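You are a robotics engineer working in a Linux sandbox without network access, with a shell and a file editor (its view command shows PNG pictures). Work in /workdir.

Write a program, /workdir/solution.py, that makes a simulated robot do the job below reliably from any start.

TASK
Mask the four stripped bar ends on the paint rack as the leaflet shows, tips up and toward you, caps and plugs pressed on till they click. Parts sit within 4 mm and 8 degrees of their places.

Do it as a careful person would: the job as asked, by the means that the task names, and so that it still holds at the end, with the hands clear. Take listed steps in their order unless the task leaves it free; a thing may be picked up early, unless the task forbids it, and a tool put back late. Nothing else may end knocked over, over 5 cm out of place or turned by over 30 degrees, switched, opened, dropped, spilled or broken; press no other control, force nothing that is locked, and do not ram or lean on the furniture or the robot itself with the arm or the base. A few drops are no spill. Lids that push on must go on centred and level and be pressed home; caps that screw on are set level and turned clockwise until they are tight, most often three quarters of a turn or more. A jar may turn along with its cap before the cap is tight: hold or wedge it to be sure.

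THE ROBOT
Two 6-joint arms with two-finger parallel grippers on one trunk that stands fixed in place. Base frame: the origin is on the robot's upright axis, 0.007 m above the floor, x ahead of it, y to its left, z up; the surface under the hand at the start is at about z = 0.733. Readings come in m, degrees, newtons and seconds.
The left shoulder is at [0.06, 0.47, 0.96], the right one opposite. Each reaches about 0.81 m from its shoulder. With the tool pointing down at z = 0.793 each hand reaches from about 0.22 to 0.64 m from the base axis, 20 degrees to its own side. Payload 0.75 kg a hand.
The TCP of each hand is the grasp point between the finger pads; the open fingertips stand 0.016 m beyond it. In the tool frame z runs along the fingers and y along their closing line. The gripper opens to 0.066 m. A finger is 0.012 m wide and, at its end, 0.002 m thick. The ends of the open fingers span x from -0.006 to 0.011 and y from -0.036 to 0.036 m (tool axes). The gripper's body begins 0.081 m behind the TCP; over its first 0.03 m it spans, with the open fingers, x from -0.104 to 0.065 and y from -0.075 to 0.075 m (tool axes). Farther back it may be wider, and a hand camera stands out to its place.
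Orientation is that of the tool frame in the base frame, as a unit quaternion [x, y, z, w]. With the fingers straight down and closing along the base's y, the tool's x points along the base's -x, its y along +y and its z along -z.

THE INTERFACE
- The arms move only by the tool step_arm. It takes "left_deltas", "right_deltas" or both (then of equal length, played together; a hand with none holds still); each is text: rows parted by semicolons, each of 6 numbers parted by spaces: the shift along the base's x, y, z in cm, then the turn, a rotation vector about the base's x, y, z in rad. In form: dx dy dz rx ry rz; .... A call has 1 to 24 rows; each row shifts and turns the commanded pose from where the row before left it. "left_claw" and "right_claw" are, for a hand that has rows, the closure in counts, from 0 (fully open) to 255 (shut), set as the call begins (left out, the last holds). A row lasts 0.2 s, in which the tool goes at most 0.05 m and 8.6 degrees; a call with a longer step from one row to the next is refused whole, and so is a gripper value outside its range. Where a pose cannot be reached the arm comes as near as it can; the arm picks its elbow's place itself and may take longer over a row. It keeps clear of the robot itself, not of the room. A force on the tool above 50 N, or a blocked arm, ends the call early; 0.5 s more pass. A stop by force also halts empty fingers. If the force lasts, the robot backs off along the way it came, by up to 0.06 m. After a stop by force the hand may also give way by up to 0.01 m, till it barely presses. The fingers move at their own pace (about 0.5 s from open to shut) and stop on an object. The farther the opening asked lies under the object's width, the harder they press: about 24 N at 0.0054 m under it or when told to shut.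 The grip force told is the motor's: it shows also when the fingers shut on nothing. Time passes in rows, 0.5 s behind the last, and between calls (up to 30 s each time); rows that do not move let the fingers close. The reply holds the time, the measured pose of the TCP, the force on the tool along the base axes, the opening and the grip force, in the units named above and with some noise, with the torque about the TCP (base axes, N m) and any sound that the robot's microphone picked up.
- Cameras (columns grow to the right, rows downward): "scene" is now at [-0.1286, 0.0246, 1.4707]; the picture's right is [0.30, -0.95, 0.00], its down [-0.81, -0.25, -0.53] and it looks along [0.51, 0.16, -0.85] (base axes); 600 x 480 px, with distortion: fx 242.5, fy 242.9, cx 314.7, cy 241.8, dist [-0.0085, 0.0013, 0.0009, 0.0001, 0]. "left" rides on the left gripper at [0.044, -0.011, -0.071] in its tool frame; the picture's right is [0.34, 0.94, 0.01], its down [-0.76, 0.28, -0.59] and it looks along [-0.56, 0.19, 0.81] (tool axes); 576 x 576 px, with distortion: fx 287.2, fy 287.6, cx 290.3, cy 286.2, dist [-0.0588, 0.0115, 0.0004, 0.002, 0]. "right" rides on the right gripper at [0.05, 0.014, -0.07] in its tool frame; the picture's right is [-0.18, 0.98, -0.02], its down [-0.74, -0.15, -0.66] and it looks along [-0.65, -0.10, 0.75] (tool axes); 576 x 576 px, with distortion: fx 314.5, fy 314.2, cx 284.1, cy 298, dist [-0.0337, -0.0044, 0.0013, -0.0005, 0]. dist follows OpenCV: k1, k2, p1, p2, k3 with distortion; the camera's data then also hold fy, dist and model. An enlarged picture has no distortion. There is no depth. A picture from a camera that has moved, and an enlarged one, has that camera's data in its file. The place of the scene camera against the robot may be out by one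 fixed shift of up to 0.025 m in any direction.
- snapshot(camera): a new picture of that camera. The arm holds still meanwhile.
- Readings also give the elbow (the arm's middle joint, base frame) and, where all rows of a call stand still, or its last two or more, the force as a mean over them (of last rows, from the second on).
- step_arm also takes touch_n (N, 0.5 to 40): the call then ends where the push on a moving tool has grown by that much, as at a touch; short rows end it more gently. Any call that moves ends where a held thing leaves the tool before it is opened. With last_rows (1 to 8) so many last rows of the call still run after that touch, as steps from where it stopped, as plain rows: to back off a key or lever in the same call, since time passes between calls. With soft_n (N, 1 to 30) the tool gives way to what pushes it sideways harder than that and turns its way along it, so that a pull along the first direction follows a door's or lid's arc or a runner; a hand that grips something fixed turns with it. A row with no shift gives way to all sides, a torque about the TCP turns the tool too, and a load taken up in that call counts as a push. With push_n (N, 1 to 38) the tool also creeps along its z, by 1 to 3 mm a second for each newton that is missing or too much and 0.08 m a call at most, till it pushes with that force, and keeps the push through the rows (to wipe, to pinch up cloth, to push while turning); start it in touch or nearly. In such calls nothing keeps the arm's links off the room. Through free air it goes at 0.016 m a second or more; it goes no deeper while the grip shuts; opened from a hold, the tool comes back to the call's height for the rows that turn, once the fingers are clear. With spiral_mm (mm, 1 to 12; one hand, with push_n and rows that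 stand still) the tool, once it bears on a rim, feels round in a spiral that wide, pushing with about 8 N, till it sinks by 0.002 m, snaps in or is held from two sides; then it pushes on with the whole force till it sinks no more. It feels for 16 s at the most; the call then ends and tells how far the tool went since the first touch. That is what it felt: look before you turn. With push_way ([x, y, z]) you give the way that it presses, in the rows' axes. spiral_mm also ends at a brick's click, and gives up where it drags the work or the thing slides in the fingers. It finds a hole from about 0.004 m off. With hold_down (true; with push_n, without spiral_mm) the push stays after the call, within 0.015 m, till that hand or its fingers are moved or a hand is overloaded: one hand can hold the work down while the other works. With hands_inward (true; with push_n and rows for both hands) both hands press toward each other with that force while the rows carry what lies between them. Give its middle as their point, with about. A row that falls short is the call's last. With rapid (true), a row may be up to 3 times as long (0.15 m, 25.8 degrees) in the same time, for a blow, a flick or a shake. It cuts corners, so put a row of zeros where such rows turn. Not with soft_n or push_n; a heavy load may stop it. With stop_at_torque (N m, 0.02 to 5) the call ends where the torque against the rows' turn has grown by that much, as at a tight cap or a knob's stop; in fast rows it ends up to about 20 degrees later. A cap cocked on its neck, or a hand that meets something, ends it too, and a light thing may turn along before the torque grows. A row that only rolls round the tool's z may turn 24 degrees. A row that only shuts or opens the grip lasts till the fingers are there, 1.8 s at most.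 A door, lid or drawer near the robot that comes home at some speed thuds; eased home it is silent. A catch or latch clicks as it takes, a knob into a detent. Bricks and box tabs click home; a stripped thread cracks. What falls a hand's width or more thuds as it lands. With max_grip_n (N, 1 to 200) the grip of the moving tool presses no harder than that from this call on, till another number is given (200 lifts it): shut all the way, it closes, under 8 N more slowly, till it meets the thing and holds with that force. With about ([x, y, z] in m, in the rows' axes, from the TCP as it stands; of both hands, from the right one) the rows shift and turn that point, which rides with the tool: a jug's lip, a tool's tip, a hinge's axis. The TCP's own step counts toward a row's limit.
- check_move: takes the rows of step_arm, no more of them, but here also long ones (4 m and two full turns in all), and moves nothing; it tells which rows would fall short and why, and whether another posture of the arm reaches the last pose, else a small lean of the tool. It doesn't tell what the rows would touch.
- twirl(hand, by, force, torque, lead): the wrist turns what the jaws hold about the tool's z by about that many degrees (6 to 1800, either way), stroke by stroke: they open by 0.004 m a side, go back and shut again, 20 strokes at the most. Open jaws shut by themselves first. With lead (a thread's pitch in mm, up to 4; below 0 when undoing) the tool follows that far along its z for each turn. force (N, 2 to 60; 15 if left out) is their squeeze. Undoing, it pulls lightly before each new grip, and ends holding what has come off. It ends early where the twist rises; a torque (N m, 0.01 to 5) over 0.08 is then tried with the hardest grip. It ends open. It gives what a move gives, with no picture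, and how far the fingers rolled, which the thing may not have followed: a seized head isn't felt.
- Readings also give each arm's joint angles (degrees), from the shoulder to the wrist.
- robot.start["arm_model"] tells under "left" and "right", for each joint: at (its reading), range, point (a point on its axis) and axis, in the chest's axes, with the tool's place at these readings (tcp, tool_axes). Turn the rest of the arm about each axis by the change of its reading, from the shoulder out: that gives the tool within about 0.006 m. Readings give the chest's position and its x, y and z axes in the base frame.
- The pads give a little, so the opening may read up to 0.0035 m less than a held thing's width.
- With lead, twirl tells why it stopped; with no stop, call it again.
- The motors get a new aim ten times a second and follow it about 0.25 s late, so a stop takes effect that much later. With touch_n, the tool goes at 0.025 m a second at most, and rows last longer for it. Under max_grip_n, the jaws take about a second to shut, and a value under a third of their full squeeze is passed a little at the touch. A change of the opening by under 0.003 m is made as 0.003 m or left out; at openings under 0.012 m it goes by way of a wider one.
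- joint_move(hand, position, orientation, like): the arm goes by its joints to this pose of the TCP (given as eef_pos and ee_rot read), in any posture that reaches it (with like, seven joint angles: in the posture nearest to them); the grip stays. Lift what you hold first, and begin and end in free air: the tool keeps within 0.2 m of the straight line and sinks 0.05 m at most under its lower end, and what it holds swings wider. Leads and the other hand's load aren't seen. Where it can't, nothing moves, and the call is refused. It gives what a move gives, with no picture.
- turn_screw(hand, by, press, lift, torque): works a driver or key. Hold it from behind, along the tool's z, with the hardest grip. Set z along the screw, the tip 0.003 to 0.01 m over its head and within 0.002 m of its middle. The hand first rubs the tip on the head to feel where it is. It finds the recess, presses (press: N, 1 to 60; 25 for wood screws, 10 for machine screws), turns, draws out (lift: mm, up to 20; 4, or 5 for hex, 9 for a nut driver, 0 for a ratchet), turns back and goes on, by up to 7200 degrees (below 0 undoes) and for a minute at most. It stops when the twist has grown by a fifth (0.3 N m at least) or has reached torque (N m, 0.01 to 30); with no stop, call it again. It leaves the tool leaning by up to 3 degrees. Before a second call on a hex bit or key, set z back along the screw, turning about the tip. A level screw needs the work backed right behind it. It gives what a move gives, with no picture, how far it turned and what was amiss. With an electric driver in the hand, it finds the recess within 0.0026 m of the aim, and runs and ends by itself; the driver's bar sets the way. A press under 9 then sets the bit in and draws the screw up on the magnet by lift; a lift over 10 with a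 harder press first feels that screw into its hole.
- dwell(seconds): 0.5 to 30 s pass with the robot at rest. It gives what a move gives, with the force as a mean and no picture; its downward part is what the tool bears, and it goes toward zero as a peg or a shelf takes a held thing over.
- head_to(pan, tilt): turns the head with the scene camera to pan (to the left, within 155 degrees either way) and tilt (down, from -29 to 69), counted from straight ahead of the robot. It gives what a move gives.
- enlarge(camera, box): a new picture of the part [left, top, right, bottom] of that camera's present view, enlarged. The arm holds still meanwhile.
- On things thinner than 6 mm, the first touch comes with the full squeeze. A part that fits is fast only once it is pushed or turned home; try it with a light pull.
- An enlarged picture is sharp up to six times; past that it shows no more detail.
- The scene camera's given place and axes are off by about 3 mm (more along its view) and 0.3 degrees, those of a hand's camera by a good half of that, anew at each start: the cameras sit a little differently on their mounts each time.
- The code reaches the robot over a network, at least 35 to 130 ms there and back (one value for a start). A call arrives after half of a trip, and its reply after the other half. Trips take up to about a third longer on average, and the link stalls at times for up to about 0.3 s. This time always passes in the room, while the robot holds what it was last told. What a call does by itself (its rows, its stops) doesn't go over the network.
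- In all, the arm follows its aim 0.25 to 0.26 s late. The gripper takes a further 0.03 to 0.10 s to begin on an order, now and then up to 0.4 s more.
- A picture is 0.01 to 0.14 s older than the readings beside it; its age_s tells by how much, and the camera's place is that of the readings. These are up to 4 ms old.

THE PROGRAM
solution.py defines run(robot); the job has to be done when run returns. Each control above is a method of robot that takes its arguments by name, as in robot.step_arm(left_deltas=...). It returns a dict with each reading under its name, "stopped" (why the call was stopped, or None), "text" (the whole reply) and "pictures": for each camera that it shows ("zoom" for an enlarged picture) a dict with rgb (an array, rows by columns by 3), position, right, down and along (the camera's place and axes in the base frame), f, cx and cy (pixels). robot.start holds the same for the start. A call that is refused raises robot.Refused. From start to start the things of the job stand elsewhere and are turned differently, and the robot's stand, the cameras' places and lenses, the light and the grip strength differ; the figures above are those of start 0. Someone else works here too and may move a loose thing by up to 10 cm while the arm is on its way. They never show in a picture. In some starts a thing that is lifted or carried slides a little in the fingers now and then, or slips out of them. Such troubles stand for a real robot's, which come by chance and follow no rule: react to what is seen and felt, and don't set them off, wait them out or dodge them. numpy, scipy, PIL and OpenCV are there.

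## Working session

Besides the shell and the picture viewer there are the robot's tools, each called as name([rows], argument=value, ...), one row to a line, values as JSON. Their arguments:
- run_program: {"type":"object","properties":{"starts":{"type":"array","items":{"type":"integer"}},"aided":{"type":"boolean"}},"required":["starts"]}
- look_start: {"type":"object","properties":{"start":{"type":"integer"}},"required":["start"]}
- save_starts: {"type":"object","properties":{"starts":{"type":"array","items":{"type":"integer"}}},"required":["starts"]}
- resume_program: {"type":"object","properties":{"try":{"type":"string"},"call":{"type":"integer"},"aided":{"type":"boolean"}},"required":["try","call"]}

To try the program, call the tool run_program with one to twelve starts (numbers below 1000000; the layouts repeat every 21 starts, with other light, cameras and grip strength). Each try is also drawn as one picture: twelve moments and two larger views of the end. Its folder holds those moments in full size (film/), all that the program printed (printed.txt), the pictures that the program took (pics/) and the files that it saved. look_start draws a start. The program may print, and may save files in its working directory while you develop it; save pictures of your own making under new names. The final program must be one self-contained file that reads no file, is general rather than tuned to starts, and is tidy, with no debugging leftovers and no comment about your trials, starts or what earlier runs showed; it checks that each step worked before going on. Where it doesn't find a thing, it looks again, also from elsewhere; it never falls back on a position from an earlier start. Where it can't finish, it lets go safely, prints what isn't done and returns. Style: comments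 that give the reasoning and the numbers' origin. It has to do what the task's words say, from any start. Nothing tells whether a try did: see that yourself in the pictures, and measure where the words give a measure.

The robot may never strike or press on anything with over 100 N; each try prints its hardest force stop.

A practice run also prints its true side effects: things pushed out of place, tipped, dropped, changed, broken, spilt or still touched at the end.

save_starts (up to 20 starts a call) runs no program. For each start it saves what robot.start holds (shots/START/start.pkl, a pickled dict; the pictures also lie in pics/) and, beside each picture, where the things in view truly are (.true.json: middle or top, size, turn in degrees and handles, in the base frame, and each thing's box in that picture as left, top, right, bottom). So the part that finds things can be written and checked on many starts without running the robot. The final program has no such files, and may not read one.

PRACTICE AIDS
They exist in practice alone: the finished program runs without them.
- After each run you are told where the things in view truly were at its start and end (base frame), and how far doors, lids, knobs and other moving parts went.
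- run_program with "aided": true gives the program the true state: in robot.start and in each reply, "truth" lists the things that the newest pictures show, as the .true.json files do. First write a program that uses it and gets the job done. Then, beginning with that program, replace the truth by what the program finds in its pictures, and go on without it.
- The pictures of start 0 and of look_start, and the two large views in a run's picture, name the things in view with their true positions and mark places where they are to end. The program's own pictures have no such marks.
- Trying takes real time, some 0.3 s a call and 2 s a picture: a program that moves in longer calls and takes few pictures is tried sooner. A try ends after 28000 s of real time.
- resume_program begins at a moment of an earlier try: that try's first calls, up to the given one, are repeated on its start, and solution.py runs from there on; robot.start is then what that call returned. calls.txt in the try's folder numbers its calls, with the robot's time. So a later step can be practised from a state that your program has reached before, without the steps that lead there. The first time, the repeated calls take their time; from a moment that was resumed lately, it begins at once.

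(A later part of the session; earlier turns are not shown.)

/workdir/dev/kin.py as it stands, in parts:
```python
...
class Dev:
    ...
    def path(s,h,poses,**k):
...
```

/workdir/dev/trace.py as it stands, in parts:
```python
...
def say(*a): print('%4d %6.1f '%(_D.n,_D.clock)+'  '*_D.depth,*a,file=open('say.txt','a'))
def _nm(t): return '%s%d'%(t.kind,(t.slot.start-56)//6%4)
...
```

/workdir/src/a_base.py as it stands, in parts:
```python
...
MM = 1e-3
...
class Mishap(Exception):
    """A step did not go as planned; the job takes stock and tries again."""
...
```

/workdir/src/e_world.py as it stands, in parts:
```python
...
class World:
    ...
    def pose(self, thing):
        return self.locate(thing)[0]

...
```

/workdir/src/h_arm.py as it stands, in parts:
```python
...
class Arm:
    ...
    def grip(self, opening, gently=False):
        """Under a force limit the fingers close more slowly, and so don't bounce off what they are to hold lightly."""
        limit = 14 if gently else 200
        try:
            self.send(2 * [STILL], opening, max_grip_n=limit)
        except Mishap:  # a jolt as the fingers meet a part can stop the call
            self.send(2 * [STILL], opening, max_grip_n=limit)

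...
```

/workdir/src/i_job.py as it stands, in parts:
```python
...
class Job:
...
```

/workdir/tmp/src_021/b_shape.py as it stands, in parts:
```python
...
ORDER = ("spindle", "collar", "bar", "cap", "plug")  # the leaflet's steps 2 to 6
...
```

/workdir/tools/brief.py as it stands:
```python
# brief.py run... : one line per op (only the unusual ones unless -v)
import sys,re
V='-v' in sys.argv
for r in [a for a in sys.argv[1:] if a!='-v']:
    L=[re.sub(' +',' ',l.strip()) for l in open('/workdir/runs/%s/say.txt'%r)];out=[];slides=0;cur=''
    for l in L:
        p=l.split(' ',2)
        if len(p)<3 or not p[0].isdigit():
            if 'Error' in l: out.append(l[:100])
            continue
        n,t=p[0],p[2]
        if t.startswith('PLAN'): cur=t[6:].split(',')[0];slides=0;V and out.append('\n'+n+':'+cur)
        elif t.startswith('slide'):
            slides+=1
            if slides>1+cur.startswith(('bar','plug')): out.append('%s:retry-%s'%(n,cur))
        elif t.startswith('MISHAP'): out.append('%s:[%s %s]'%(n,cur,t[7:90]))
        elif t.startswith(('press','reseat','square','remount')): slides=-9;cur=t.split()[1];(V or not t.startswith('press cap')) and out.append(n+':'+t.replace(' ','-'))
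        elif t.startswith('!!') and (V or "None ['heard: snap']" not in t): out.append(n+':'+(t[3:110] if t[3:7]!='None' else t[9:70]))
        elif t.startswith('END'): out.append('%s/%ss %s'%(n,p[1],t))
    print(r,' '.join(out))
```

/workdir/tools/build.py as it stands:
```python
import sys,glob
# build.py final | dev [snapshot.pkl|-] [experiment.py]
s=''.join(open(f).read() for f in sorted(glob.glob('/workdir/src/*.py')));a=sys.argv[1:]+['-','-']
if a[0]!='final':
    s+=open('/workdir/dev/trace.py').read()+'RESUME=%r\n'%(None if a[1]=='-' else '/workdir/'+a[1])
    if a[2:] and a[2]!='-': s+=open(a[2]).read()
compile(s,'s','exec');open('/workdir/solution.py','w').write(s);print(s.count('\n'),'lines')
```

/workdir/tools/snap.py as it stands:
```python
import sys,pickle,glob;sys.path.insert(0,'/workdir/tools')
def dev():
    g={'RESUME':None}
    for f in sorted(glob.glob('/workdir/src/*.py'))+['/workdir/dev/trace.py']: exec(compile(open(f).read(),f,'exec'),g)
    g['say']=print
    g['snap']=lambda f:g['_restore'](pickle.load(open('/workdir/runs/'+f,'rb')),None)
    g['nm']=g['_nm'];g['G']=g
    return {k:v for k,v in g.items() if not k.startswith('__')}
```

```bash
cd /workdir && sed -n '/^class Station/,$p' src/g_plan.py
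```

```text
class Station:
    """All the ways in which one arm could be at a part in one pose: costs per way and spin.

    The clearance of a way is worked out only when it looks the best one.
    """
    GUESS = .5  # what the clearance costs where there is fair room

    def __init__(self, room, side, planner, pose, way_out):
        self.room, self.side, self.openings = room, side, planner.ways.openings
        self.poses = pose @ planner.spins
        self.tools = self.poses @ np.linalg.inv(planner.ways.held)[:, None]
        self.ways_out = way_up(self.tools) if way_out is None else way_out + np.zeros(self.tools.shape[:2] + (3,))
        back = self.tools.copy()
        back[..., :3, 3] += self.ways_out
        q = arm_joints(side, self.tools)
        q_back = arm_joints(side, back, q[..., 3])
        self.cost = (posture_cost(q) + posture_cost(q_back)) / 2 + self.GUESS
        # The wrist must not swing through its straight position on the way, nor the tool point upward.
        self.cost[(abs(q - q_back).max(-1) > 50 * DEG) | (q[..., 4] * q_back[..., 4] < 0) | (back[..., 2, 2] > 0)] = np.inf
        if planner.kind == "plug" and way_out is not None:
            # Only with level fingers does the camera see a tube's mouth past the neighbouring tubes.
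            self.cost += (self.tools[..., 2, 1] / .2) ** 4
        self.checked = ~np.isfinite(self.cost)

    def check(self, way):
        """Work out the clearance of this way's best spin; False if that was done before."""
        entry = way, self.cost[way].argmin()
        if self.checked[entry]:
            return False
        cost = self.room.hand_cost(self.side, self.tools[entry], self.openings[way], self.ways_out[entry])
        self.cost[entry] += max(cost - self.GUESS, 0)
        self.checked[entry] = True
        return True

    def favour(self, middle, uphill):
        """Make the ways cheaper the higher they have a fingertip on a sloping top: by 3 for each mm."""
        along = (self.tools[..., :3, :3] @ TIP_CORNERS[1] + self.tools[..., :3, 3] - middle) @ uphill
        self.cost -= (along + abs(self.tools[..., :3, 1] @ uphill) * self.openings[:, None] / 2) * 3 / MM

    def pose(self, way):
        return self.poses[self.cost[way].argmin()]


# One carry: the part's pose in the tool, and its poses (with the spin that suits the arm) at both ends.
Carry = namedtuple("Carry", "cost side held opening start end", defaults=5 * [None])
NO_CARRY = Carry(np.inf)


class Planner:
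    """Finds carries for the parts of one kind."""

    def __init__(self, world, kind, ways, sides=SIDES):
        self.kind, self.ways, self.sides = kind, ways, sides
        self.spins = np.array([frame(R=rot(EZ * spin * DEG)) for spin in ([0] if kind == "bar" else range(0, 360, 6))])
        own, self.costs = cKDTree(SHAPES[kind].skin * world.scale), []
        for side in sides:  # the gripper's body and camera have to stay 6 mm from the part itself
            gaps = [own.query(apply(inverse(held), body_points(world, side)), distance_upper_bound=6 * MM)[0].min()
                    for held in ways.held]
            self.costs.append(np.where(np.isfinite(gaps), np.inf, ways.costs))

    def shun(self, carry):
        """A carry has failed, so the ways within 10 degrees of its own become dearer."""
        like = np.sum(self.ways.held[:, :3, :3] * carry.held[:3, :3], (1, 2)) > 1 + 2 * np.cos(10 * DEG)
        self.costs[self.sides.index(carry.side)] += like

    def stations(self, room, pose, way_out=None):
        return [Station(room, side, self, pose, way_out) for side in self.sides]

    def seat_stations(self, room, number):
        world = room.world
        seat = world.seat(self.kind, number)
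        # The last 2 mm of a collar's way are left out, as its inner finger comes close over the spindle.
        early = seat[:3, 2] * (let_go_at(world, self.kind) + 2.1 * MM * (self.kind == "collar"))
        return self.stations(room, shifted(seat, early), way_off(world, self.kind, seat) - early)

    def totals(self, *stops):
        return np.array([costs + sum(station.cost.min(1) for station in stations)
                         for costs, *stations in zip(self.costs, *stops)])

    def carry(self, *stops):
        """The cheapest arm and way that serve one or two stops, each given by its stations."""
        while True:
            totals = self.totals(*stops)
            arm, way = np.unravel_index(totals.argmin(), totals.shape)
            if not np.isfinite(totals[arm, way]):
                return NO_CARRY
            if not any(stop[arm].check(way) for stop in stops):
                return Carry(totals[arm, way], self.sides[arm], self.ways.held[way], self.ways.openings[way],
                             stops[0][arm].pose(way), stops[-1][arm].pose(way))

    def spots(self, room, poses):
        """Free places on the table for these resting poses, as (cost of the crowding, stations)."""
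        world, clutter = room.world, room.clutter
        free = clutter.bare.copy()
        free[clutter.cells(room.points)] = 0
        space = cv2.distanceTransform(free, cv2.DIST_L2, 5) * clutter.CELL * MM
        places = np.array(list(product(np.arange(.25, .56, .01), np.arange(-.42, .43, .01), [world.table])))
        for pose in poses:
            footprint = world.skin(SHAPES[self.kind], pose)[::25]
            gaps = space[clutter.cells((places[:, None] + footprint).reshape(-1, 3))].reshape(len(places), -1).min(1)
            while gaps.max() > .012:  # the roomiest place, then the roomiest that is well away from it
                place = places[gaps.argmax()]
                yield 3 * np.exp(-gaps.max() / .025), self.stations(room, shifted(pose, place))
                gaps[np.linalg.norm(places - place, axis=1) < .025 * len(poses) ** .5] = 0

    def to_table(self, room, poses, starts=None, ends=None):
        """The best carry from `starts` to a free spot. Its cost includes that of going on to `ends`."""
        starts, ends = ([stations] if stations else [] for stations in (starts, ends))
        hopes = [(crowding + self.totals(*starts, spot).min() + self.totals(spot, *ends).min(), crowding, spot)
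                 for crowding, spot in self.spots(room, poses)]
        best = NO_CARRY
        for tried, (hope, crowding, spot) in enumerate(sorted(hopes, key=lambda entry: entry[0])):
            if hope >= best.cost or tried >= (15 if best.side else 60):
                break
            first = self.carry(*starts, spot)
            cost = first.cost + crowding + (self.carry(spot, *ends).cost if first.side else 0)
            if cost < best.cost:
                best = first._replace(cost=cost)
        return best


def upright_poses(kind):
    return [standing(kind, np.zeros(3), yaw * DEG) for yaw in (range(90, 271, 30) if kind == "bar" else [0])]


def halfway_poses(world, kind):
    """How a part can be left if the hand can't turn it upright at once.

    A round one is laid on its side. A bar end, let go a little tilted and raised, rocks onto its ring.
    """
    poses = [pose for down in ON_SIDE[kind] for pose in lying(world, kind, np.zeros(3), down, 45)]
    tilted = [shifted(pose, EZ * 9 * MM) @ frame(R=rot(EX * roll * DEG)) for pose in upright_poses(kind) for roll in (-14, 14)]
    return [tilted, poses] if kind == "bar" else [poses]


class Schedule:
    """Decides which part goes where next."""
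    DETOUR = 2.0  # what setting a part down and taking it anew costs beyond the two carries

    def __init__(self, world, clutter):
        self.world, self.clutter = world, clutter
        self.planners = {kind: Planner(world, kind, grasps(kind, world.scale)) for kind in ORDER}

    def room(self, without=(), done=()):
        """The room without some things, and with all seats of some kinds filled."""
        return Room(self.world, self.clutter, without, [(kind, n) for kind in done for n in self.world.open_seats(kind)])

    def relay(self, part, starts, ends):
        """The best carry to a free spot from which the part can go on, or at least be turned further."""
        planner, room, up = self.planners[part.kind], self.room([part], ORDER), self.world.pose(part)[2, 2]
        choices = [(upright_poses(part.kind), ends)]
        choices += [(poses, onward) for poses in halfway_poses(self.world, part.kind) for onward in (ends, None)
                    if poses and poses[0][2, 2] > up + .3]
        carries = (planner.to_table(room, poses, starts, onward) for poses, onward in choices)
        return next((carry for carry in carries if carry.side), NO_CARRY)

    def rescue(self, kind):
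        """A part that those of this kind will shut in once they are mounted, and its carry to a free spot."""
        world, stage = self.world, ORDER.index(kind)
        coming = self.room(world.known(), [kind])
        for later, planner in list(self.planners.items())[stage:]:
            gone = [thing for other in ORDER[:ORDER.index(later) + 1] for thing in world.loose(other)]
            then = self.room(gone, [kind])
            parts = sorted(world.loose(later), key=lambda part: world.pose(part)[1, 3])
            for part, number in zip(parts, world.open_seats(later)):
                cost = planner.carry(planner.stations(then, world.pose(part))).cost
                if kind == "bar" != later:  # the bar ends will overhang the table
                    column = world.skin(part.shape, world.pose(part))[::9, None] + np.outer(steps(.02, .1, .01), EZ)
                    cost += 5 * (coming.gaps(column.reshape(-1, 3)).min() < 12 * MM)
                if cost > 3.5 and (later != kind or len(parts) > 1):
                    starts = planner.stations(self.room([part]), world.pose(part))
                    if planner.carry(starts).cost < cost - 1.5:
                        yield part, starts, number

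    def next_carry(self, kind):
        """The part to move next, its carry, and the seat that it goes to (None: to the table)."""
        world, planner, hurry = self.world, self.planners[kind], {}
        for part, starts, number in self.rescue(kind):
            hurry[part] = 10
            if part.kind != kind:
                room = self.room([part], ORDER[:ORDER.index(part.kind)])
                carry = self.relay(part, starts, self.planners[part.kind].seat_stations(room, number))
                if carry.side:
                    return part, carry, None
        parts, numbers = world.loose(kind), world.open_seats(kind)
        room = self.room()
        starts = {part: planner.stations(self.room([part]), world.pose(part)) for part in parts}
        ends = {number: planner.seat_stations(room, number) for number in numbers}
        for number in numbers:  # a seat that its neighbours will crowd comes first
            last = Room(world, self.clutter, parts, [(kind, other) for other in numbers if other != number])
            hurry[number] = (min(planner.carry(planner.seat_stations(last, number)).cost, 20)
                             - min(planner.carry(ends[number]).cost, 20))
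        direct = {(part, number): planner.carry(starts[part], ends[number]) for part in parts for number in numbers}
        pairs = min((list(zip(parts, order)) for order in permutations(numbers)),
                    key=lambda pairs: sum(min(direct[pair].cost, 9) for pair in pairs))
        pairs.sort(key=lambda pair: .1 * min(direct[pair].cost, 9) - hurry.get(pair[0], 0) - hurry[pair[1]])
        for part, number in pairs + list(direct):
            carry = direct[part, number]
            if carry.cost > 6:
                relay = self.relay(part, starts[part], ends[number])
                if relay.cost + self.DETOUR < carry.cost:
                    return part, relay, None
            if carry.side:
                return part, carry, number
        raise Mishap("there is no way to carry a %s to its place" % kind)


def raised(side, q, lift):
    """The joints that put the tool this much higher, drawn in where the arm would get too straight."""
    tool = shifted(arm_pose(side, q)[0], EZ * lift)
    wrist = tool[:3, 3] - HAND * tool[:3, 2] - SHOULDERS[side]
    reach = max(.58, np.linalg.norm(wrist - EZ * lift))
    beyond = max(0, np.hypot(*wrist[:2]) - np.sqrt(reach ** 2 - wrist[2] ** 2))
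    return arm_joints(side, shifted(tool, -beyond * unit(wrist * [1, 1, 0])), q[3])


def joint_line(a, b):
    """Rows from a to b (without a), each at most about 4 cm at the tool and 7 degrees in a joint."""
    n = int(max(abs(b - a)[:3].max() * .6 / .04, abs(b - a).max() / (7 * DEG))) + 1
    return list(np.linspace(a, b, n + 1)[1:])


def route(room, side, start, goal, hand):
    """Joint rows from start to goal that arch over all in the way; hand holds its points and its load's."""
    def rows_through(corners):
        return np.array(corners[:1] + [q for a, b in zip(corners, corners[1:]) for q in joint_line(a, b)])

    def gap_at(rows):
        points = np.vstack([apply(arm_pose(side, q)[0], hand) for q in rows])
        return room.gaps(points).min() - room.in_clutter(points)

    def roomiest(choices, wanted):
        """The first of these lists of corners whose path keeps the wanted gap, or else the one that comes nearest."""
        best = -np.inf, choices[0]
        for corners in choices:
            if best[0] < wanted and ((corners > JOINT_LOW) & (corners < JOINT_HIGH)).all():
                rows = rows_through(corners)
                gap = gap_at(np.vstack(np.linspace(rows[:-1], rows[1:], 4)[1:]))
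                best = max(best, (gap, corners), key=lambda entry: entry[0])
        return best[1]

    def way_out(q):
        """Where something hangs over the hand, it first backs out along the tool, or level, or toward the robot."""
        tool = arm_pose(side, q)[0]
        backs = [arm_joints(side, shifted(tool, -length * unit(way)), q[3])
                 for length in (.03, .06) for way in (tool[:3, 2], tool[:3, 2] * [1, 1, 0], EX)]
        choices = [[q]] + [[q, back] for back in backs if np.isfinite(back).all()]
        return roomiest([corners + [raised(side, corners[-1], .06)] for corners in choices],
                        min(.012, gap_at([q]) - 2 * MM))[:-1]

    first, last = way_out(start), way_out(goal)[::-1]
    heights = [arm_pose(side, q)[0][2, 3] for q in (first[-1], last[0])]
    arches = [[raised(side, q, level - height) for q, height in zip((first[-1], last[0]), heights) if level > height + .005]
              for level in [min(heights), *(max(heights) + np.arange(0, .16, .03))]]
    corners = roomiest([first + arch + last for arch in arches], min(.02, gap_at([start, goal]) - 2 * MM))
    return eased(rows_through(corners))[1:]
```

```bash
cd /workdir && cat > dev/faults.py <<'EOF'

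# ---- practice only: my own program drops one part of each kind, to exercise the recovery
class _Fault: plan=None; count=Counter()
_bring=Job.bring
def _faulty_bring(J,arm,thing,carry,way):
    if _Fault.plan is None:
        rng=_Fault.rng=np.random.default_rng(int(J.world.table*1e7))
        _Fault.plan={k:(int(rng.integers(4)),float(rng.choice([0,0,rng.uniform(.15,.6),rng.uniform(.6,.9),1]))) for k in ORDER};say('!! FAULTS',_Fault.plan)
    n=_Fault.count[thing.kind];_Fault.count[thing.kind]+=1;when,part=_Fault.plan[thing.kind]
    if n!=when: return _bring(J,arm,thing,carry,way)
    follow=arm.follow
    arm.follow=lambda path,**k:follow(path[:max(1,round(part*len(path)))],**k)
    try:
        if part: _bring(J,arm,thing,carry,way+(np.r_[_Fault.rng.normal(0,.003,2),0] if part==1 else 0))
    finally: del arm.follow
    asked=arm.asked;say('!! DROP',_nm(thing),part,J.world.pose(thing)[:3,3].round(3))
    arm.grip(arm.opening+7*MM);arm.grip(asked)
    raise Mishap('injected drop')
Job.bring=_faulty_bring
EOF
python tools/build.py dev - dev/faults.py; sed -n 1,25p tools/mock.py | cut -c1-220
```

```text
2656 lines
# usage: mock.py layout [event ...]   idealised robot + ray-cast pictures; logs in tmp/mockN/
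import sys,os,time,pickle,shutil,json,glob;sys.path.insert(0,'/workdir/tools')
from snap import *;G=dev()['G'];globals().update({k:v for k,v in G.items() if not k.startswith('__')})
COL=dict(rack=(200,170,90),holder=(190,160,90),spindle=(190,140,95),collar=(20,140,140),bar=(200,200,205),cap=(230,100,20),plug=(230,200,20))
def cast(shape,eye,d):
    best=np.full(len(d),np.inf);N=np.zeros((len(d),3))
    def hit(t,ok,n):
        m=ok&(t>0)&(t<best);best[m]=t[m];N[m]=n(m) if callable(n) else n
    for tb in shape.tubes:
        a=tb[3:6];o=eye-tb[:3]+a*1e-4;L=tb[6]+2e-4;ro=tb[7]+1e-4;ri=max(tb[8]-1e-4,0);oa=o@a;da=d@a+1e-12;op=o-oa*a;A=(d*d).sum(1)-da**2;B=d@op;C=op@op
        for r,sg in((ro,-1),(ri,1)):
            if r: disc=B*B-A*(C-r*r);t=(-B+sg*np.sqrt(np.abs(disc)))/A;h=oa+t*da;hit(t,(disc>0)&(h>0)&(h<L),lambda m:-sg*(op+t[m,None]*(d[m]-da[m,None]*a))/r*(.55 if sg>0 else 1))
        for h,sg in((0,-1),(L,1)): t=(h-oa)/da;rr=C+2*B*t+A*t*t;hit(t,(rr<ro*ro)&(rr>ri*ri),sg*a)
    for P in shape.blocks:
        s=P[:,:3]@eye+P[:,3];r=d@P[:,:3].T+1e-12;t=-s/r;tin=np.where(r<0,t,-9);i=tin.argmax(1);t0=tin.max(1);hit(t0,t0<np.where(r>0,t,9).min(1),lambda m:P[i[m],:3])
    return best,N
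class FS: tubes=[];blocks=[np.unique(FINGER.equations.round(7),axis=0)];skin=FINGER_CORNERS
class Mock:
    class Refused(Exception): pass
    def __init__(s,n,events=()):
        s.start=pickle.load(open('/workdir/shots/%d/start.pkl'%n,'rb'));J=snap('../data/w%d.pkl'%n);s.W=W=J.world;s.wide=J.wide;s.bare=J.clutter.bare;s.clutter=J.clutter;s.rng=np.random.default_rng(n)
        s.T={t:W.pose(t) for t in W.known()};s.held={h:None for h in SIDES};s.q={h:read_joints(s.start,h) for h in SIDES};s.off={h:s.rng.normal(size=6)*[.6,.3,.3,2,1,1.5]*DEG for h in SIDES}
        s.cmd={h:arm_pose(h,s.q[h]-friction(s.q[h])[1])[0] for h in SIDES};s.w=dict(left=.066,right=.066);s.t=0;s.events=dict(e.split('=') for e in events);s.picks=0;s.snapped=set();s.hits=set();s.once=set();s.hung={}
    def tool(s,h): return arm_pose(h,s.q[h]+s.off[h])[0]
    def reply(s,**k):
```

```bash
cd /workdir && cat tools/snap.py | cut -c1-250; tail -12 tools/mock.py | cut -c1-250
```

```text
import sys,pickle,glob;sys.path.insert(0,'/workdir/tools')
def dev():
    g={'RESUME':None}
    for f in sorted(glob.glob('/workdir/src/*.py'))+['/workdir/dev/trace.py']: exec(compile(open(f).read(),f,'exec'),g)
    g['say']=print
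    g['snap']=lambda f:g['_restore'](pickle.load(open('/workdir/runs/'+f,'rb')),None)
    g['nm']=g['_nm'];g['G']=g
    return {k:v for k,v in g.items() if not k.startswith('__')}
            P=apply(inverse(C)@T,sh.skin[::1 if sh is FS else 9])
            if P[:,2].max()<.01: continue
            px=f*P[:,:2]/np.maximum(P[:,2:],.005)+(cx,cy);m=8+.003*f/max(P[:,2].min(),.03);lo=np.clip(px.min(0)-m,0,(Ww,Hh)).astype(int);hi=np.clip(px.max(0)+m,0,(Ww,Hh)).astype(int)
            if (hi<=lo).any(): continue
            w=np.s_[lo[1]:hi[1],lo[0]:hi[0]];B=np.linalg.inv(T);t,N=cast(sh,apply(B,eye),D[w].reshape(-1,3)@B[:3,:3].T);t=t.reshape(depth[w].shape);m=t<depth[w];depth[w][m]=t[m]
            N=N[m.ravel()];im[w][m]=np.array(col)*(.2+.35*np.linalg.norm(N,axis=1)+.4*(N@T[:3,:3].T)@unit(np.array([-.3,.2,1])))[:,None]
        im=np.clip(cv2.GaussianBlur(im,(0,0),.7),0,255).astype(np.uint8)
        return dict(pictures={'zoom':dict(rgb=im,f=f,cx=cx,cy=cy,position=told[:3,3],right=told[:3,0],down=told[:3,1],along=told[:3,2])})
if __name__=='__main__':
    n=int(sys.argv[1]);M=Mock(n,sys.argv[2:]);d='/workdir/runs/mock%d'%n;shutil.rmtree(d,True);os.makedirs(d);os.chdir(d);D=G['_D'];D.n=0
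    G['say']=lambda *a:print('%4d %6.1f '%(D.n,D.clock)+'  '*D.depth,*a,file=open('say.txt','a'));t0=time.time();G['run'](M)
    print('mock',n,'calls',D.n,'%.0fs'%(time.time()-t0),'mounted',sum(t.seat is not None for t in M.T),'snapped',len(M.snapped),'skew',[round(float(M.W.skew(b)/DEG),1) for b in M.W.known('bar') if b.seat is not None],'hits',sorted(M.hits,key=lambda e
```

```bash
cd /workdir && export OMP_NUM_THREADS=1 && sed -i "s#+\['/workdir/dev/trace.py'\]: exec#+['/workdir/dev/trace.py']+__import__('os').environ.get('EXTRA','').split(): exec#" tools/snap.py && EXTRA=/workdir/dev/faults.py timeout 200 python tools/mock.py 3 2>&1 | tail -5 | cut -c1-300; python tools/brief.py mock3 | cut -c1-1200
```

```text
mock3 41:FAULTS {'spindle': (1, 0.0), 'collar': (0, 0.0), 'bar': (1, 0.0), 'cap': (3, 1.0), 'plug': (0, 0.0)} 63:DROP spindle3 0.0 [ 0.496 -0.209 0.796] 65:[spindle3 injected drop] 79:TIGHT 19.6 clutter 36 93:TIGHT 15.6 clutter 40 95:[spindle1 the spindle isn't where it was] 122:TIGHT 15.4 clutter 80 130:TIGHT 5.4 clutter 72 159:DROP collar2 0.0 [ 0.419 -0.23 0.795] 161:[collar2 injected drop] 297:DROP bar3 0.0 [ 0.55 -0.284 0.796] 299:[bar3 injected drop] 473:DROP cap0 1.0 [ 0.611 -0.039 0.852] 475:[cap0 injected drop] 516:[cap1 there is no way to carry a cap to its place] 523:[cap1 there is no way to carry a cap to its place] 529:[cap1 there is no way to carry a cap to its place] 535:[cap1 there is no way to carry a cap to its place] 541:[cap1 there is no way to carry a cap to its place] 547:[cap1 there is no way to carry a cap to its place] 553:[cap1 there is no way to carry a cap to its place]
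```

run_program(starts=[300,301,302,304,309,310])

```text
start 300: the program ran to its end; ended at 926 s after 625 calls; force stops 0; side effects: none; picture: runs/027_start300/film.png
truly, at the start (base frame, m): wooden spindle middle [0.336, 0.1, 0.78], turned 65.0 degrees; masking collar middle [0.517, -0.122, 0.747], turned -109.0 degrees; stripped bar end middle [0.551, 0.15, 0.765], turned 174.0 degrees; wooden spindle middle [0.423, 0.136, 0.78], turned 173.0 degrees; masking collar middle [0.322, -0.222, 0.747], turned 147.0 degrees; stripped bar end middle [0.573, 0.087, 0.765], turned -177.0 degrees; wooden spindle middle [0.394, -0.189, 0.78], turned 169.0 degrees; masking collar middle [0.321, -0.323, 0.747], turned -79.0 degrees; stripped bar end middle [0.53, -0.26, 0.765], turned 158.0 degrees; wooden spindle middle [0.518, -0.446, 0.78], turned -28.0 degrees; masking collar middle [0.471, -0.057, 0.747], turned -151.0 degrees; stripped bar end middle [0.53, -0.362, 0.765], turned -174.0 degrees; masking cap middle [0.394, 0.033, 0.751], turned 132.0 degrees; masking plug middle [0.297, -0.012, 0.762], turned -94.0 degrees; masking cap middle [0.477, -0.184, 0.751], turned 14.0 degrees; masking plug middle [0.295, -0.06, 0.762], turned -157.0 degrees
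truly, at the end (base frame, m): wooden spindle middle [0.595, -0.064, 0.799], turned 25.0 degrees; stripped bar end middle [0.544, -0.126, 0.823], turned 178.0 degrees; wooden spindle middle [0.598, 0.0, 0.799], turned -179.0 degrees; masking collar middle [0.595, -0.064, 0.798], turned 116.0 degrees; stripped bar end middle [0.552, 0.003, 0.823], turned 177.0 degrees; wooden spindle middle [0.587, -0.193, 0.799], turned -71.0 degrees; stripped bar end middle [0.547, -0.161, 0.781], turned -163.0 degrees; wooden spindle middle [0.591, -0.129, 0.799], turned 169.0 degrees; masking collar middle [0.598, 0.0, 0.798], turned 171.0 degrees; stripped bar end middle [0.541, -0.191, 0.823], turned 177.0 degrees; masking cap middle [0.394, 0.033, 0.751], turned 132.0 degrees; masking plug middle [0.297, -0.012, 0.762], turned -94.0 degrees; masking cap middle [0.357, -0.299, 0.751], turned 2.0 degrees; masking plug middle [0.295, -0.06, 0.762], turned -157.0 degrees; masking cap middle [0.443, 0.033, 0.751], turned 170.0 degrees; masking plug middle [0.293, -0.108, 0.762], turned -141.0 degrees
Setback: injected drop
Setback: the collar doesn't show in the hand
Setback: injected drop
Setback: injected drop
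Setback: injected drop
Setback: there is no way to carry a bar to its place
Setback: there is no way to carry a bar to its place
Setback: there is no way to carry a bar to its place
Setback: there is no way to carry a bar to its place
Setback: there is no way to carry a bar to its place
Setback: there is no way to carry a bar to its place
Setback: there is no way to carry a bar to its place
Setback: there is no way to carry a bar to its place
Not done: no bar on pin 3; no cap on pin 1; no cap on pin 2; no cap on pin 3; no cap on pin 4; no plug on pin 1; no plug on pin 2; no plug on pin 3; no plug on pin 4

start 301: the program ran to its end; ended at 290 s after 175 calls; force stops 0; side effects: none; picture: runs/027_start301/film.png
truly, at the start (base frame, m): wooden spindle middle [0.446, 0.133, 0.769], turned 172.0 degrees; masking collar middle [0.394, -0.039, 0.738], turned -133.0 degrees; stripped bar end middle [0.314, -0.099, 0.754], turned 98.0 degrees; wooden spindle middle [0.652, 0.055, 0.769], turned 56.0 degrees; masking collar middle [0.337, 0.265, 0.738], turned -100.0 degrees; stripped bar end middle [0.557, 0.158, 0.754], turned -175.0 degrees; wooden spindle middle [0.536, 0.111, 0.769], turned -53.0 degrees; masking collar middle [0.415, -0.191, 0.738], turned 60.0 degrees; stripped bar end middle [0.557, -0.19, 0.754], turned 176.0 degrees; wooden spindle middle [0.502, -0.325, 0.769], turned 131.0 degrees; masking collar middle [0.459, -0.092, 0.738], turned 178.0 degrees; stripped bar end middle [0.54, -0.247, 0.754], turned 179.0 degrees; masking cap middle [0.477, 0.015, 0.741], turned -145.0 degrees; masking plug middle [0.494, 0.221, 0.752], turned -68.0 degrees; masking cap middle [0.369, 0.186, 0.741], turned -124.0 degrees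; masking plug middle [0.54, 0.219, 0.752], turned 116.0 degrees
truly, at the end (base frame, m): wooden spindle middle [0.594, -0.048, 0.787], turned 159.0 degrees; masking collar middle [0.394, -0.039, 0.738], turned -133.0 degrees; stripped bar end middle [0.314, -0.099, 0.754], turned 98.0 degrees; wooden spindle middle [0.598, 0.075, 0.787], turned 37.0 degrees; masking collar middle [0.337, 0.265, 0.738], turned -100.0 degrees; stripped bar end middle [0.557, 0.158, 0.754], turned -175.0 degrees; wooden spindle middle [0.546, 0.037, 0.747], turned 15.0 degrees; masking collar middle [0.415, -0.191, 0.738], turned 60.0 degrees; stripped bar end middle [0.557, -0.19, 0.754], turned 176.0 degrees; wooden spindle middle [0.592, -0.11, 0.787], turned -177.0 degrees; masking collar middle [0.459, -0.092, 0.738], turned 178.0 degrees; stripped bar end middle [0.54, -0.247, 0.754], turned 179.0 degrees; masking cap middle [0.477, 0.015, 0.741], turned -145.0 degrees; masking plug middle [0.494, 0.221, 0.752], turned -68.0 degrees; masking cap middle [0.369, 0.186, 0.741], turned -124.0 degrees; masking plug middle [0.54, 0.219, 0.752], turned 116.0 degrees
Setback: injected drop
Setback: there is no way to carry a spindle to its place
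Setback: there is no way to carry a spindle to its place
Setback: there is no way to carry a spindle to its place
Setback: there is no way to carry a spindle to its place
Setback: there is no way to carry a spindle to its place
Setback: there is no way to carry a spindle to its place
Setback: there is no way to carry a spindle to its place
Setback: there is no way to carry a spindle to its place
Not done: no spindle on pin 3; no collar on pin 1; no collar on pin 2; no collar on pin 3; no collar on pin 4; no bar on pin 1; no bar on pin 2; no bar on pin 3; no bar on pin 4; no cap on pin 1; no cap on pin 2; no cap on pin 3; no cap on pin 4; no plug on pin 1; no plug on pin 2; no plug on pin 3; no plug on pin 4

start 302: the program ran to its end; ended at 937 s after 585 calls; force stops 1, the hardest at 50 N; side effects: none; picture: runs/027_start302/film.png
truly, at the start (base frame, m): wooden spindle middle [0.374, -0.019, 0.773], turned 139.0 degrees; masking collar middle [0.63, -0.054, 0.74], turned -25.0 degrees; stripped bar end middle [0.532, 0.158, 0.757], turned 8.0 degrees; wooden spindle middle [0.373, 0.061, 0.773], turned 153.0 degrees; masking collar middle [0.354, 0.105, 0.74], turned -103.0 degrees; stripped bar end middle [0.287, -0.067, 0.757], turned -87.0 degrees; wooden spindle middle [0.465, -0.15, 0.773], turned -60.0 degrees; masking collar middle [0.506, -0.347, 0.74], turned -12.0 degrees; stripped bar end middle [0.543, -0.211, 0.757], turned 177.0 degrees; wooden spindle middle [0.404, -0.33, 0.773], turned 93.0 degrees; masking collar middle [0.484, 0.074, 0.74], turned -145.0 degrees; stripped bar end middle [0.529, -0.275, 0.757], turned -167.0 degrees; masking cap middle [0.306, 0.128, 0.744], turned -16.0 degrees; masking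 plug middle [0.461, 0.224, 0.755], turned 164.0 degrees; masking cap middle [0.321, 0.234, 0.744], turned -166.0 degrees; masking plug middle [0.508, 0.221, 0.755], turned 110.0 degrees
truly, at the end (base frame, m): wooden spindle middle [0.573, 0.013, 0.791], turned -67.0 degrees; masking collar middle [0.575, -0.051, 0.789], turned 54.0 degrees; stripped bar end middle [0.526, 0.075, 0.814], turned -178.0 degrees; wooden spindle middle [0.572, 0.076, 0.791], turned 152.0 degrees; masking collar middle [0.573, 0.013, 0.79], turned -4.0 degrees; stripped bar end middle [0.528, 0.012, 0.814], turned -179.0 degrees; wooden spindle middle [0.575, -0.051, 0.791], turned -94.0 degrees; masking collar middle [0.576, -0.114, 0.79], turned 66.0 degrees; stripped bar end middle [0.53, -0.115, 0.814], turned -178.0 degrees; wooden spindle middle [0.576, -0.114, 0.791], turned 158.0 degrees; masking collar middle [0.572, 0.076, 0.79], turned -123.0 degrees; stripped bar end middle [0.53, -0.294, 0.751], turned 125.0 degrees; masking cap middle [0.306, 0.128, 0.744], turned -16.0 degrees; masking plug middle [0.461, 0.224, 0.755], turned 164.0 degrees; masking cap middle [0.321, 0.234, 0.744], turned -166.0 degrees; masking plug middle [0.508, 0.221, 0.755], turned 110.0 degrees
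Setback: injected drop
Setback: injected drop
Setback: injected drop
Setback: the bar isn't where it was
Setback: there is no way to carry a bar to its place
Setback: there is no way to carry a bar to its place
Setback: there is no way to carry a bar to its place
Setback: there is no way to carry a bar to its place
Setback: there is no way to carry a bar to its place
Setback: there is no way to carry a bar to its place
Setback: there is no way to carry a bar to its place
Setback: there is no way to carry a bar to its place
Not done: no bar on pin 2; no cap on pin 1; no cap on pin 2; no cap on pin 3; no cap on pin 4; no plug on pin 1; no plug on pin 2; no plug on pin 3; no plug on pin 4

start 304: the program ran to its end; ended at 855 s after 529 calls; force stops 0; side effects: none; picture: runs/027_start304/film.png
truly, at the start (base frame, m): wooden spindle middle [0.412, 0.151, 0.782], turned -177.0 degrees; masking collar middle [0.443, 0.037, 0.751], turned 112.0 degrees; stripped bar end middle [0.532, 0.147, 0.767], turned 9.0 degrees; wooden spindle middle [0.401, 0.249, 0.782], turned 162.0 degrees; masking collar middle [0.529, 0.076, 0.751], turned 114.0 degrees; stripped bar end middle [0.351, -0.048, 0.767], turned 75.0 degrees; wooden spindle middle [0.453, -0.325, 0.782], turned -164.0 degrees; masking collar middle [0.404, -0.042, 0.751], turned 0.0 degrees; stripped bar end middle [0.555, -0.198, 0.767], turned 178.0 degrees; wooden spindle middle [0.402, -0.183, 0.782], turned -59.0 degrees; masking collar middle [0.565, -0.064, 0.751], turned 80.0 degrees; stripped bar end middle [0.557, -0.291, 0.767], turned 173.0 degrees; masking cap middle [0.487, -0.046, 0.755], turned 33.0 degrees; masking plug middle [0.638, 0.23, 0.765], turned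 173.0 degrees; masking cap middle [0.505, 0.266, 0.755], turned 40.0 degrees; masking plug middle [0.594, 0.223, 0.765], turned 77.0 degrees
truly, at the end (base frame, m): wooden spindle middle [0.612, 0.063, 0.799], turned -95.0 degrees; masking collar middle [0.617, -0.117, 0.798], turned 65.0 degrees; stripped bar end middle [0.571, 0.001, 0.821], turned -177.0 degrees; wooden spindle middle [0.614, 0.003, 0.799], turned 0.0 degrees; masking collar middle [0.612, 0.063, 0.798], turned 80.0 degrees; stripped bar end middle [0.57, 0.062, 0.822], turned -179.0 degrees; wooden spindle middle [0.616, -0.056, 0.799], turned -57.0 degrees; masking collar middle [0.614, 0.003, 0.798], turned -54.0 degrees; stripped bar end middle [0.624, -0.099, 0.772], turned 143.0 degrees; wooden spindle middle [0.616, -0.116, 0.799], turned -34.0 degrees; masking collar middle [0.616, -0.056, 0.798], turned 140.0 degrees; stripped bar end middle [0.574, -0.118, 0.821], turned -179.0 degrees; masking cap middle [0.369, 0.09, 0.755], turned 51.0 degrees; masking plug middle [0.638, 0.23, 0.765], turned 173.0 degrees; masking cap middle [0.505, 0.266, 0.755], turned 40.0 degrees; masking plug middle [0.594, 0.223, 0.765], turned 77.0 degrees
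Setback: injected drop
Setback: the collar isn't where it was
Setback: injected drop
Setback: injected drop
Setback: injected drop
Setback: there is no way to carry a bar to its place
Setback: there is no way to carry a bar to its place
Setback: there is no way to carry a bar to its place
Setback: there is no way to carry a bar to its place
Setback: there is no way to carry a bar to its place
Setback: there is no way to carry a bar to its place
Setback: there is no way to carry a bar to its place
Setback: there is no way to carry a bar to its place
Not done: no bar on pin 2; no cap on pin 1; no cap on pin 2; no cap on pin 3; no cap on pin 4; no plug on pin 1; no plug on pin 2; no plug on pin 3; no plug on pin 4

start 309: the program ran to its end; ended at 1565 s after 1009 calls; force stops 0; side effects: none; picture: runs/027_start309/film.png
truly, at the start (base frame, m): wooden spindle middle [0.342, 0.248, 0.773], turned 53.0 degrees; masking collar middle [0.408, 0.066, 0.743], turned -173.0 degrees; stripped bar end middle [0.489, 0.233, 0.759], turned 171.0 degrees; wooden spindle middle [0.389, 0.159, 0.773], turned -169.0 degrees; masking collar middle [0.274, 0.294, 0.743], turned -83.0 degrees; stripped bar end middle [0.492, 0.16, 0.759], turned -155.0 degrees; wooden spindle middle [0.467, -0.011, 0.773], turned 79.0 degrees; masking collar middle [0.303, -0.283, 0.743], turned -169.0 degrees; stripped bar end middle [0.557, -0.184, 0.759], turned -168.0 degrees; wooden spindle middle [0.627, -0.328, 0.773], turned 18.0 degrees; masking collar middle [0.459, -0.082, 0.743], turned 68.0 degrees; stripped bar end middle [0.567, -0.242, 0.759], turned -168.0 degrees; masking cap middle [0.371, 0.117, 0.747], turned 30.0 degrees; masking plug middle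 [0.325, -0.047, 0.757], turned 166.0 degrees; masking cap middle [0.309, 0.12, 0.747], turned 69.0 degrees; masking plug middle [0.335, -0.088, 0.757], turned 110.0 degrees
truly, at the end (base frame, m): wooden spindle middle [0.566, 0.031, 0.79], turned 24.0 degrees; masking collar middle [0.579, -0.084, 0.789], turned 105.0 degrees; stripped bar end middle [0.518, 0.084, 0.811], turned -174.0 degrees; wooden spindle middle [0.559, 0.089, 0.79], turned 164.0 degrees; masking collar middle [0.559, 0.089, 0.789], turned 128.0 degrees; stripped bar end middle [0.525, 0.027, 0.811], turned -174.0 degrees; wooden spindle middle [0.579, -0.084, 0.79], turned 146.0 degrees; masking collar middle [0.573, -0.026, 0.789], turned -11.0 degrees; stripped bar end middle [0.531, -0.032, 0.811], turned -173.0 degrees; wooden spindle middle [0.572, -0.026, 0.79], turned -118.0 degrees; masking collar middle [0.565, 0.031, 0.789], turned 63.0 degrees; stripped bar end middle [0.538, -0.089, 0.811], turned -173.0 degrees; masking cap middle [0.558, 0.089, 0.823], turned 7.0 degrees; masking plug middle [0.455, 0.02, 0.826], turned 67.0 degrees; masking cap middle [0.571, -0.026, 0.823], turned 56.0 degrees; masking plug middle [0.448, 0.076, 0.826], turned 9.0 degrees
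Setback: injected drop
Setback: the collar isn't where it was
Setback: injected drop
Setback: the collar doesn't show on its seat
Setback: the right arm was out of reach
Setback: injected drop
Setback: injected drop
Setback: the cap doesn't show in the hand
Setback: injected drop
All four bar ends are masked.

start 310: the program ran to its end; ended at 1484 s after 949 calls; force stops 0; side effects: none; picture: runs/027_start310/film.png
truly, at the start (base frame, m): wooden spindle middle [0.399, 0.188, 0.78], turned -155.0 degrees; masking collar middle [0.334, 0.406, 0.75], turned -172.0 degrees; stripped bar end middle [0.469, 0.35, 0.766], turned -171.0 degrees; wooden spindle middle [0.463, 0.13, 0.78], turned -29.0 degrees; masking collar middle [0.369, 0.311, 0.75], turned 154.0 degrees; stripped bar end middle [0.508, 0.289, 0.766], turned -168.0 degrees; wooden spindle middle [0.386, -0.215, 0.78], turned -112.0 degrees; masking collar middle [0.378, 0.104, 0.75], turned 57.0 degrees; stripped bar end middle [0.3, 0.033, 0.766], turned -85.0 degrees; wooden spindle middle [0.593, -0.197, 0.78], turned 131.0 degrees; masking collar middle [0.415, -0.128, 0.75], turned -14.0 degrees; stripped bar end middle [0.557, -0.144, 0.766], turned 169.0 degrees; masking cap middle [0.264, 0.303, 0.753], turned 144.0 degrees; masking plug middle [0.586, -0.047, 0.763], turned -178.0 degrees; masking cap middle [0.242, 0.352, 0.753], turned 141.0 degrees; masking plug middle [0.542, -0.044, 0.763], turned -154.0 degrees
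truly, at the end (base frame, m): wooden spindle middle [0.552, 0.209, 0.798], turned -148.0 degrees; masking collar middle [0.551, 0.209, 0.796], turned 114.0 degrees; stripped bar end middle [0.509, 0.203, 0.82], turned -173.0 degrees; wooden spindle middle [0.558, 0.149, 0.798], turned -16.0 degrees; masking collar middle [0.565, 0.09, 0.796], turned 132.0 degrees; stripped bar end middle [0.516, 0.144, 0.819], turned -173.0 degrees; masking collar middle [0.558, 0.149, 0.796], turned 74.0 degrees; stripped bar end middle [0.523, 0.084, 0.82], turned -172.0 degrees; wooden spindle middle [0.572, 0.03, 0.798], turned -168.0 degrees; masking collar middle [0.572, 0.031, 0.796], turned 6.0 degrees; stripped bar end middle [0.53, 0.027, 0.82], turned -175.0 degrees; masking cap middle [0.571, 0.03, 0.832], turned -81.0 degrees; masking plug middle [0.452, 0.074, 0.835], turned 147.0 degrees; masking cap middle [0.551, 0.208, 0.832], turned -106.0 degrees; masking plug middle [0.458, 0.021, 0.835], turned 159.0 degrees; masking cap middle [0.565, 0.09, 0.832], turned -127.0 degrees
Setback: injected drop
Setback: injected drop
Setback: injected drop
Setback: injected drop
Setback: the cap doesn't show in the hand
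Setback: injected drop
All four bar ends are masked.
```

```bash
cd /workdir
python tools/brief.py 027_start300 027_start301 027_start302 027_start304 027_start309 027_start310 | sed 's/[0-9]*:\[[a-z0-9]* there is no way[^]]*\]/NW/g; s/[0-9]*:\[[a-z0-9]* injected drop\]//g; s/[0-9]*:FAULTS {[^0-9]*[^:]*:[^:]*:[^:]*:[^:]*:[^:]*//' | cut -c1-1300; ls runs/027_start300/film | head -20; cat tools/mont.py
```

```text
027_start300 :retry-spindle2 214:[collar3 the collar doesn't show in the hand] 215:DROP collar3 1.0 [ 0.392 -0.167 0.762]  277:press-collar0 290:press-collar0 303:press-collar0 319:press-collar0 385:press-collar3 399:press-collar3 451:DROP cap0 0.31191237467638766 [0.455 0.039 0.785]  495:DROP bar1 0.6212616641035843 [ 0.597 -0.178 0.856]  NW NW NW NW NW NW NW NW 625/909.4s END cpu 73 real 873
027_start301 :DROP spindle2 0.0 [0.541 0.106 0.78 ]  NW NW NW NW NW NW NW NW 175/240.8s END cpu 77 real 311
027_start302 : r 45:DROP collar0 0.6313267952452498 [ 0.384 -0.179 0.776]  65:DROP spindle2 0.6040536000719214 [0.507 0.009 0.822]  219:press-collar1 270:stopped in row 2 (right hand): the force on the tool passed its limit at 50 N (the readings are from after  288:press-collar0 323:press-collar2 413:DROP bar2 0.0 [ 0.581 -0.252 0.78 ]  424:[bar2 the bar isn't where it was] 466:reseat-bar3 486:reseat-bar3 NW NW NW NW NW NW NW NW 585/924.9s END cpu 95 real 915
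027_start304 : thud']  211:retry-collar3 240:[collar1 the collar isn't where it was] 258:DROP collar0 0.7820191096127224 [0.583 0.039 0.865]  328:DROP cap1 0.7035601342955974 [0.362 0.089 0.764]  390:reseat-bar0 416:TIGHT 1.7 clutter 0 417:DROP bar3 0.7973272671599395 [ 0.61 -0.071 0.851]  NW NW NW NW NW NW NW NW 529/817.4s END cpu 102 real 887
027_start309 :DROP spindle0 0.0 [ 0.63 -0.339 0.784]  152:"right hand out of reach, approached as far as the arm can: r 176:[collar2 the collar isn't where it was] 190:DROP collar2 0.0 [0.324 0.065 0.786]  226:press-collar0 287:[collar2 the collar doesn't show on its seat] 298:"right hand out of reach, approached as far as the arm can: r 298:[collar1 the right arm was out of reach] 326:press-collar1 351:DROP bar2 0.0 [0.533 0.173 0.787]  579:DROP cap0 0.7075141524189048 [ 0.556 -0.158 0.841] 580:'heard: thud']  613:remount-cap3 625:[cap3 the cap doesn't show in the hand] 627:[cap3 the cap doesn't show in the hand] 661:remount-cap0 684:[cap0 the cap doesn't show in the hand] 803:DROP plug3 0.0 [ 0.34 -0.09 0.79]  894:'heard: pop'] 929:reseat-plug1 940:'heard: pop, snap'] 952:square-bar3 968:square-bar0 991:square-bar1 1009/1564.2s END cpu 101 real 1604
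027_start310 23:TIGHT 25.0 clutter 2 :reseat-spindle3 99:TIGHT 13.4 clutter 81 127:TIGHT 18.6 clutter 2 193:press-collar1 245:DROP collar3 0.21995976648938803 [0.423 0.263 0.808]  277:press-collar3 422:DROP bar2 1.0 [0.56 0.15 0.851]  444:reseat-bar2 510:DROP cap1 0.0 [0.266 0.302 0.792]  568:TIGHT 18.2 clutter 67 590:remount-cap2 590:TIGHT 7.8 clutter 130 690:remount-cap1 700:[cap1 the cap doesn't show in the hand] 702:[cap1 the cap doesn't show in the hand] 842:TIGHT 25.0 clutter 1 850:DROP plug0 1.0 [0.337 0.037 0.768]  892:square-bar2 909:square-bar3 930:square-bar0 949/1483.0s END cpu 80 real 1467
00_0s.png
01_34s.png
02_68s.png
03_107s.png
04_148s.png
05_211s.png
06_295s.png
07_419s.png
08_584s.png
09_688s.png
10_806s.png
11_926s.png
import sys, cv2, numpy as np
# usage: mont.py out cols scale files...
out=sys.argv[1]; cols=int(sys.argv[2]); sc=float(sys.argv[3]); fs=sys.argv[4:]
ims=[]
for f in fs:
    im=cv2.imread(f); im=cv2.resize(im,None,fx=sc,fy=sc,interpolation=cv2.INTER_AREA if sc<1 else cv2.INTER_CUBIC)
    cv2.putText(im,f.split('/')[-1][:-4],(3,14),0,0.5,(0,255,255),1); ims.append(im)
H=max(i.shape[0] for i in ims); W=max(i.shape[1] for i in ims)
rows=(len(ims)+cols-1)//cols
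M=np.zeros((H*rows,W*cols,3),np.uint8)
for k,i in enumerate(ims): M[k//cols*H:k//cols*H+i.shape[0],k%cols*W:k%cols*W+i.shape[1]]=i
cv2.imwrite(out,M)
```

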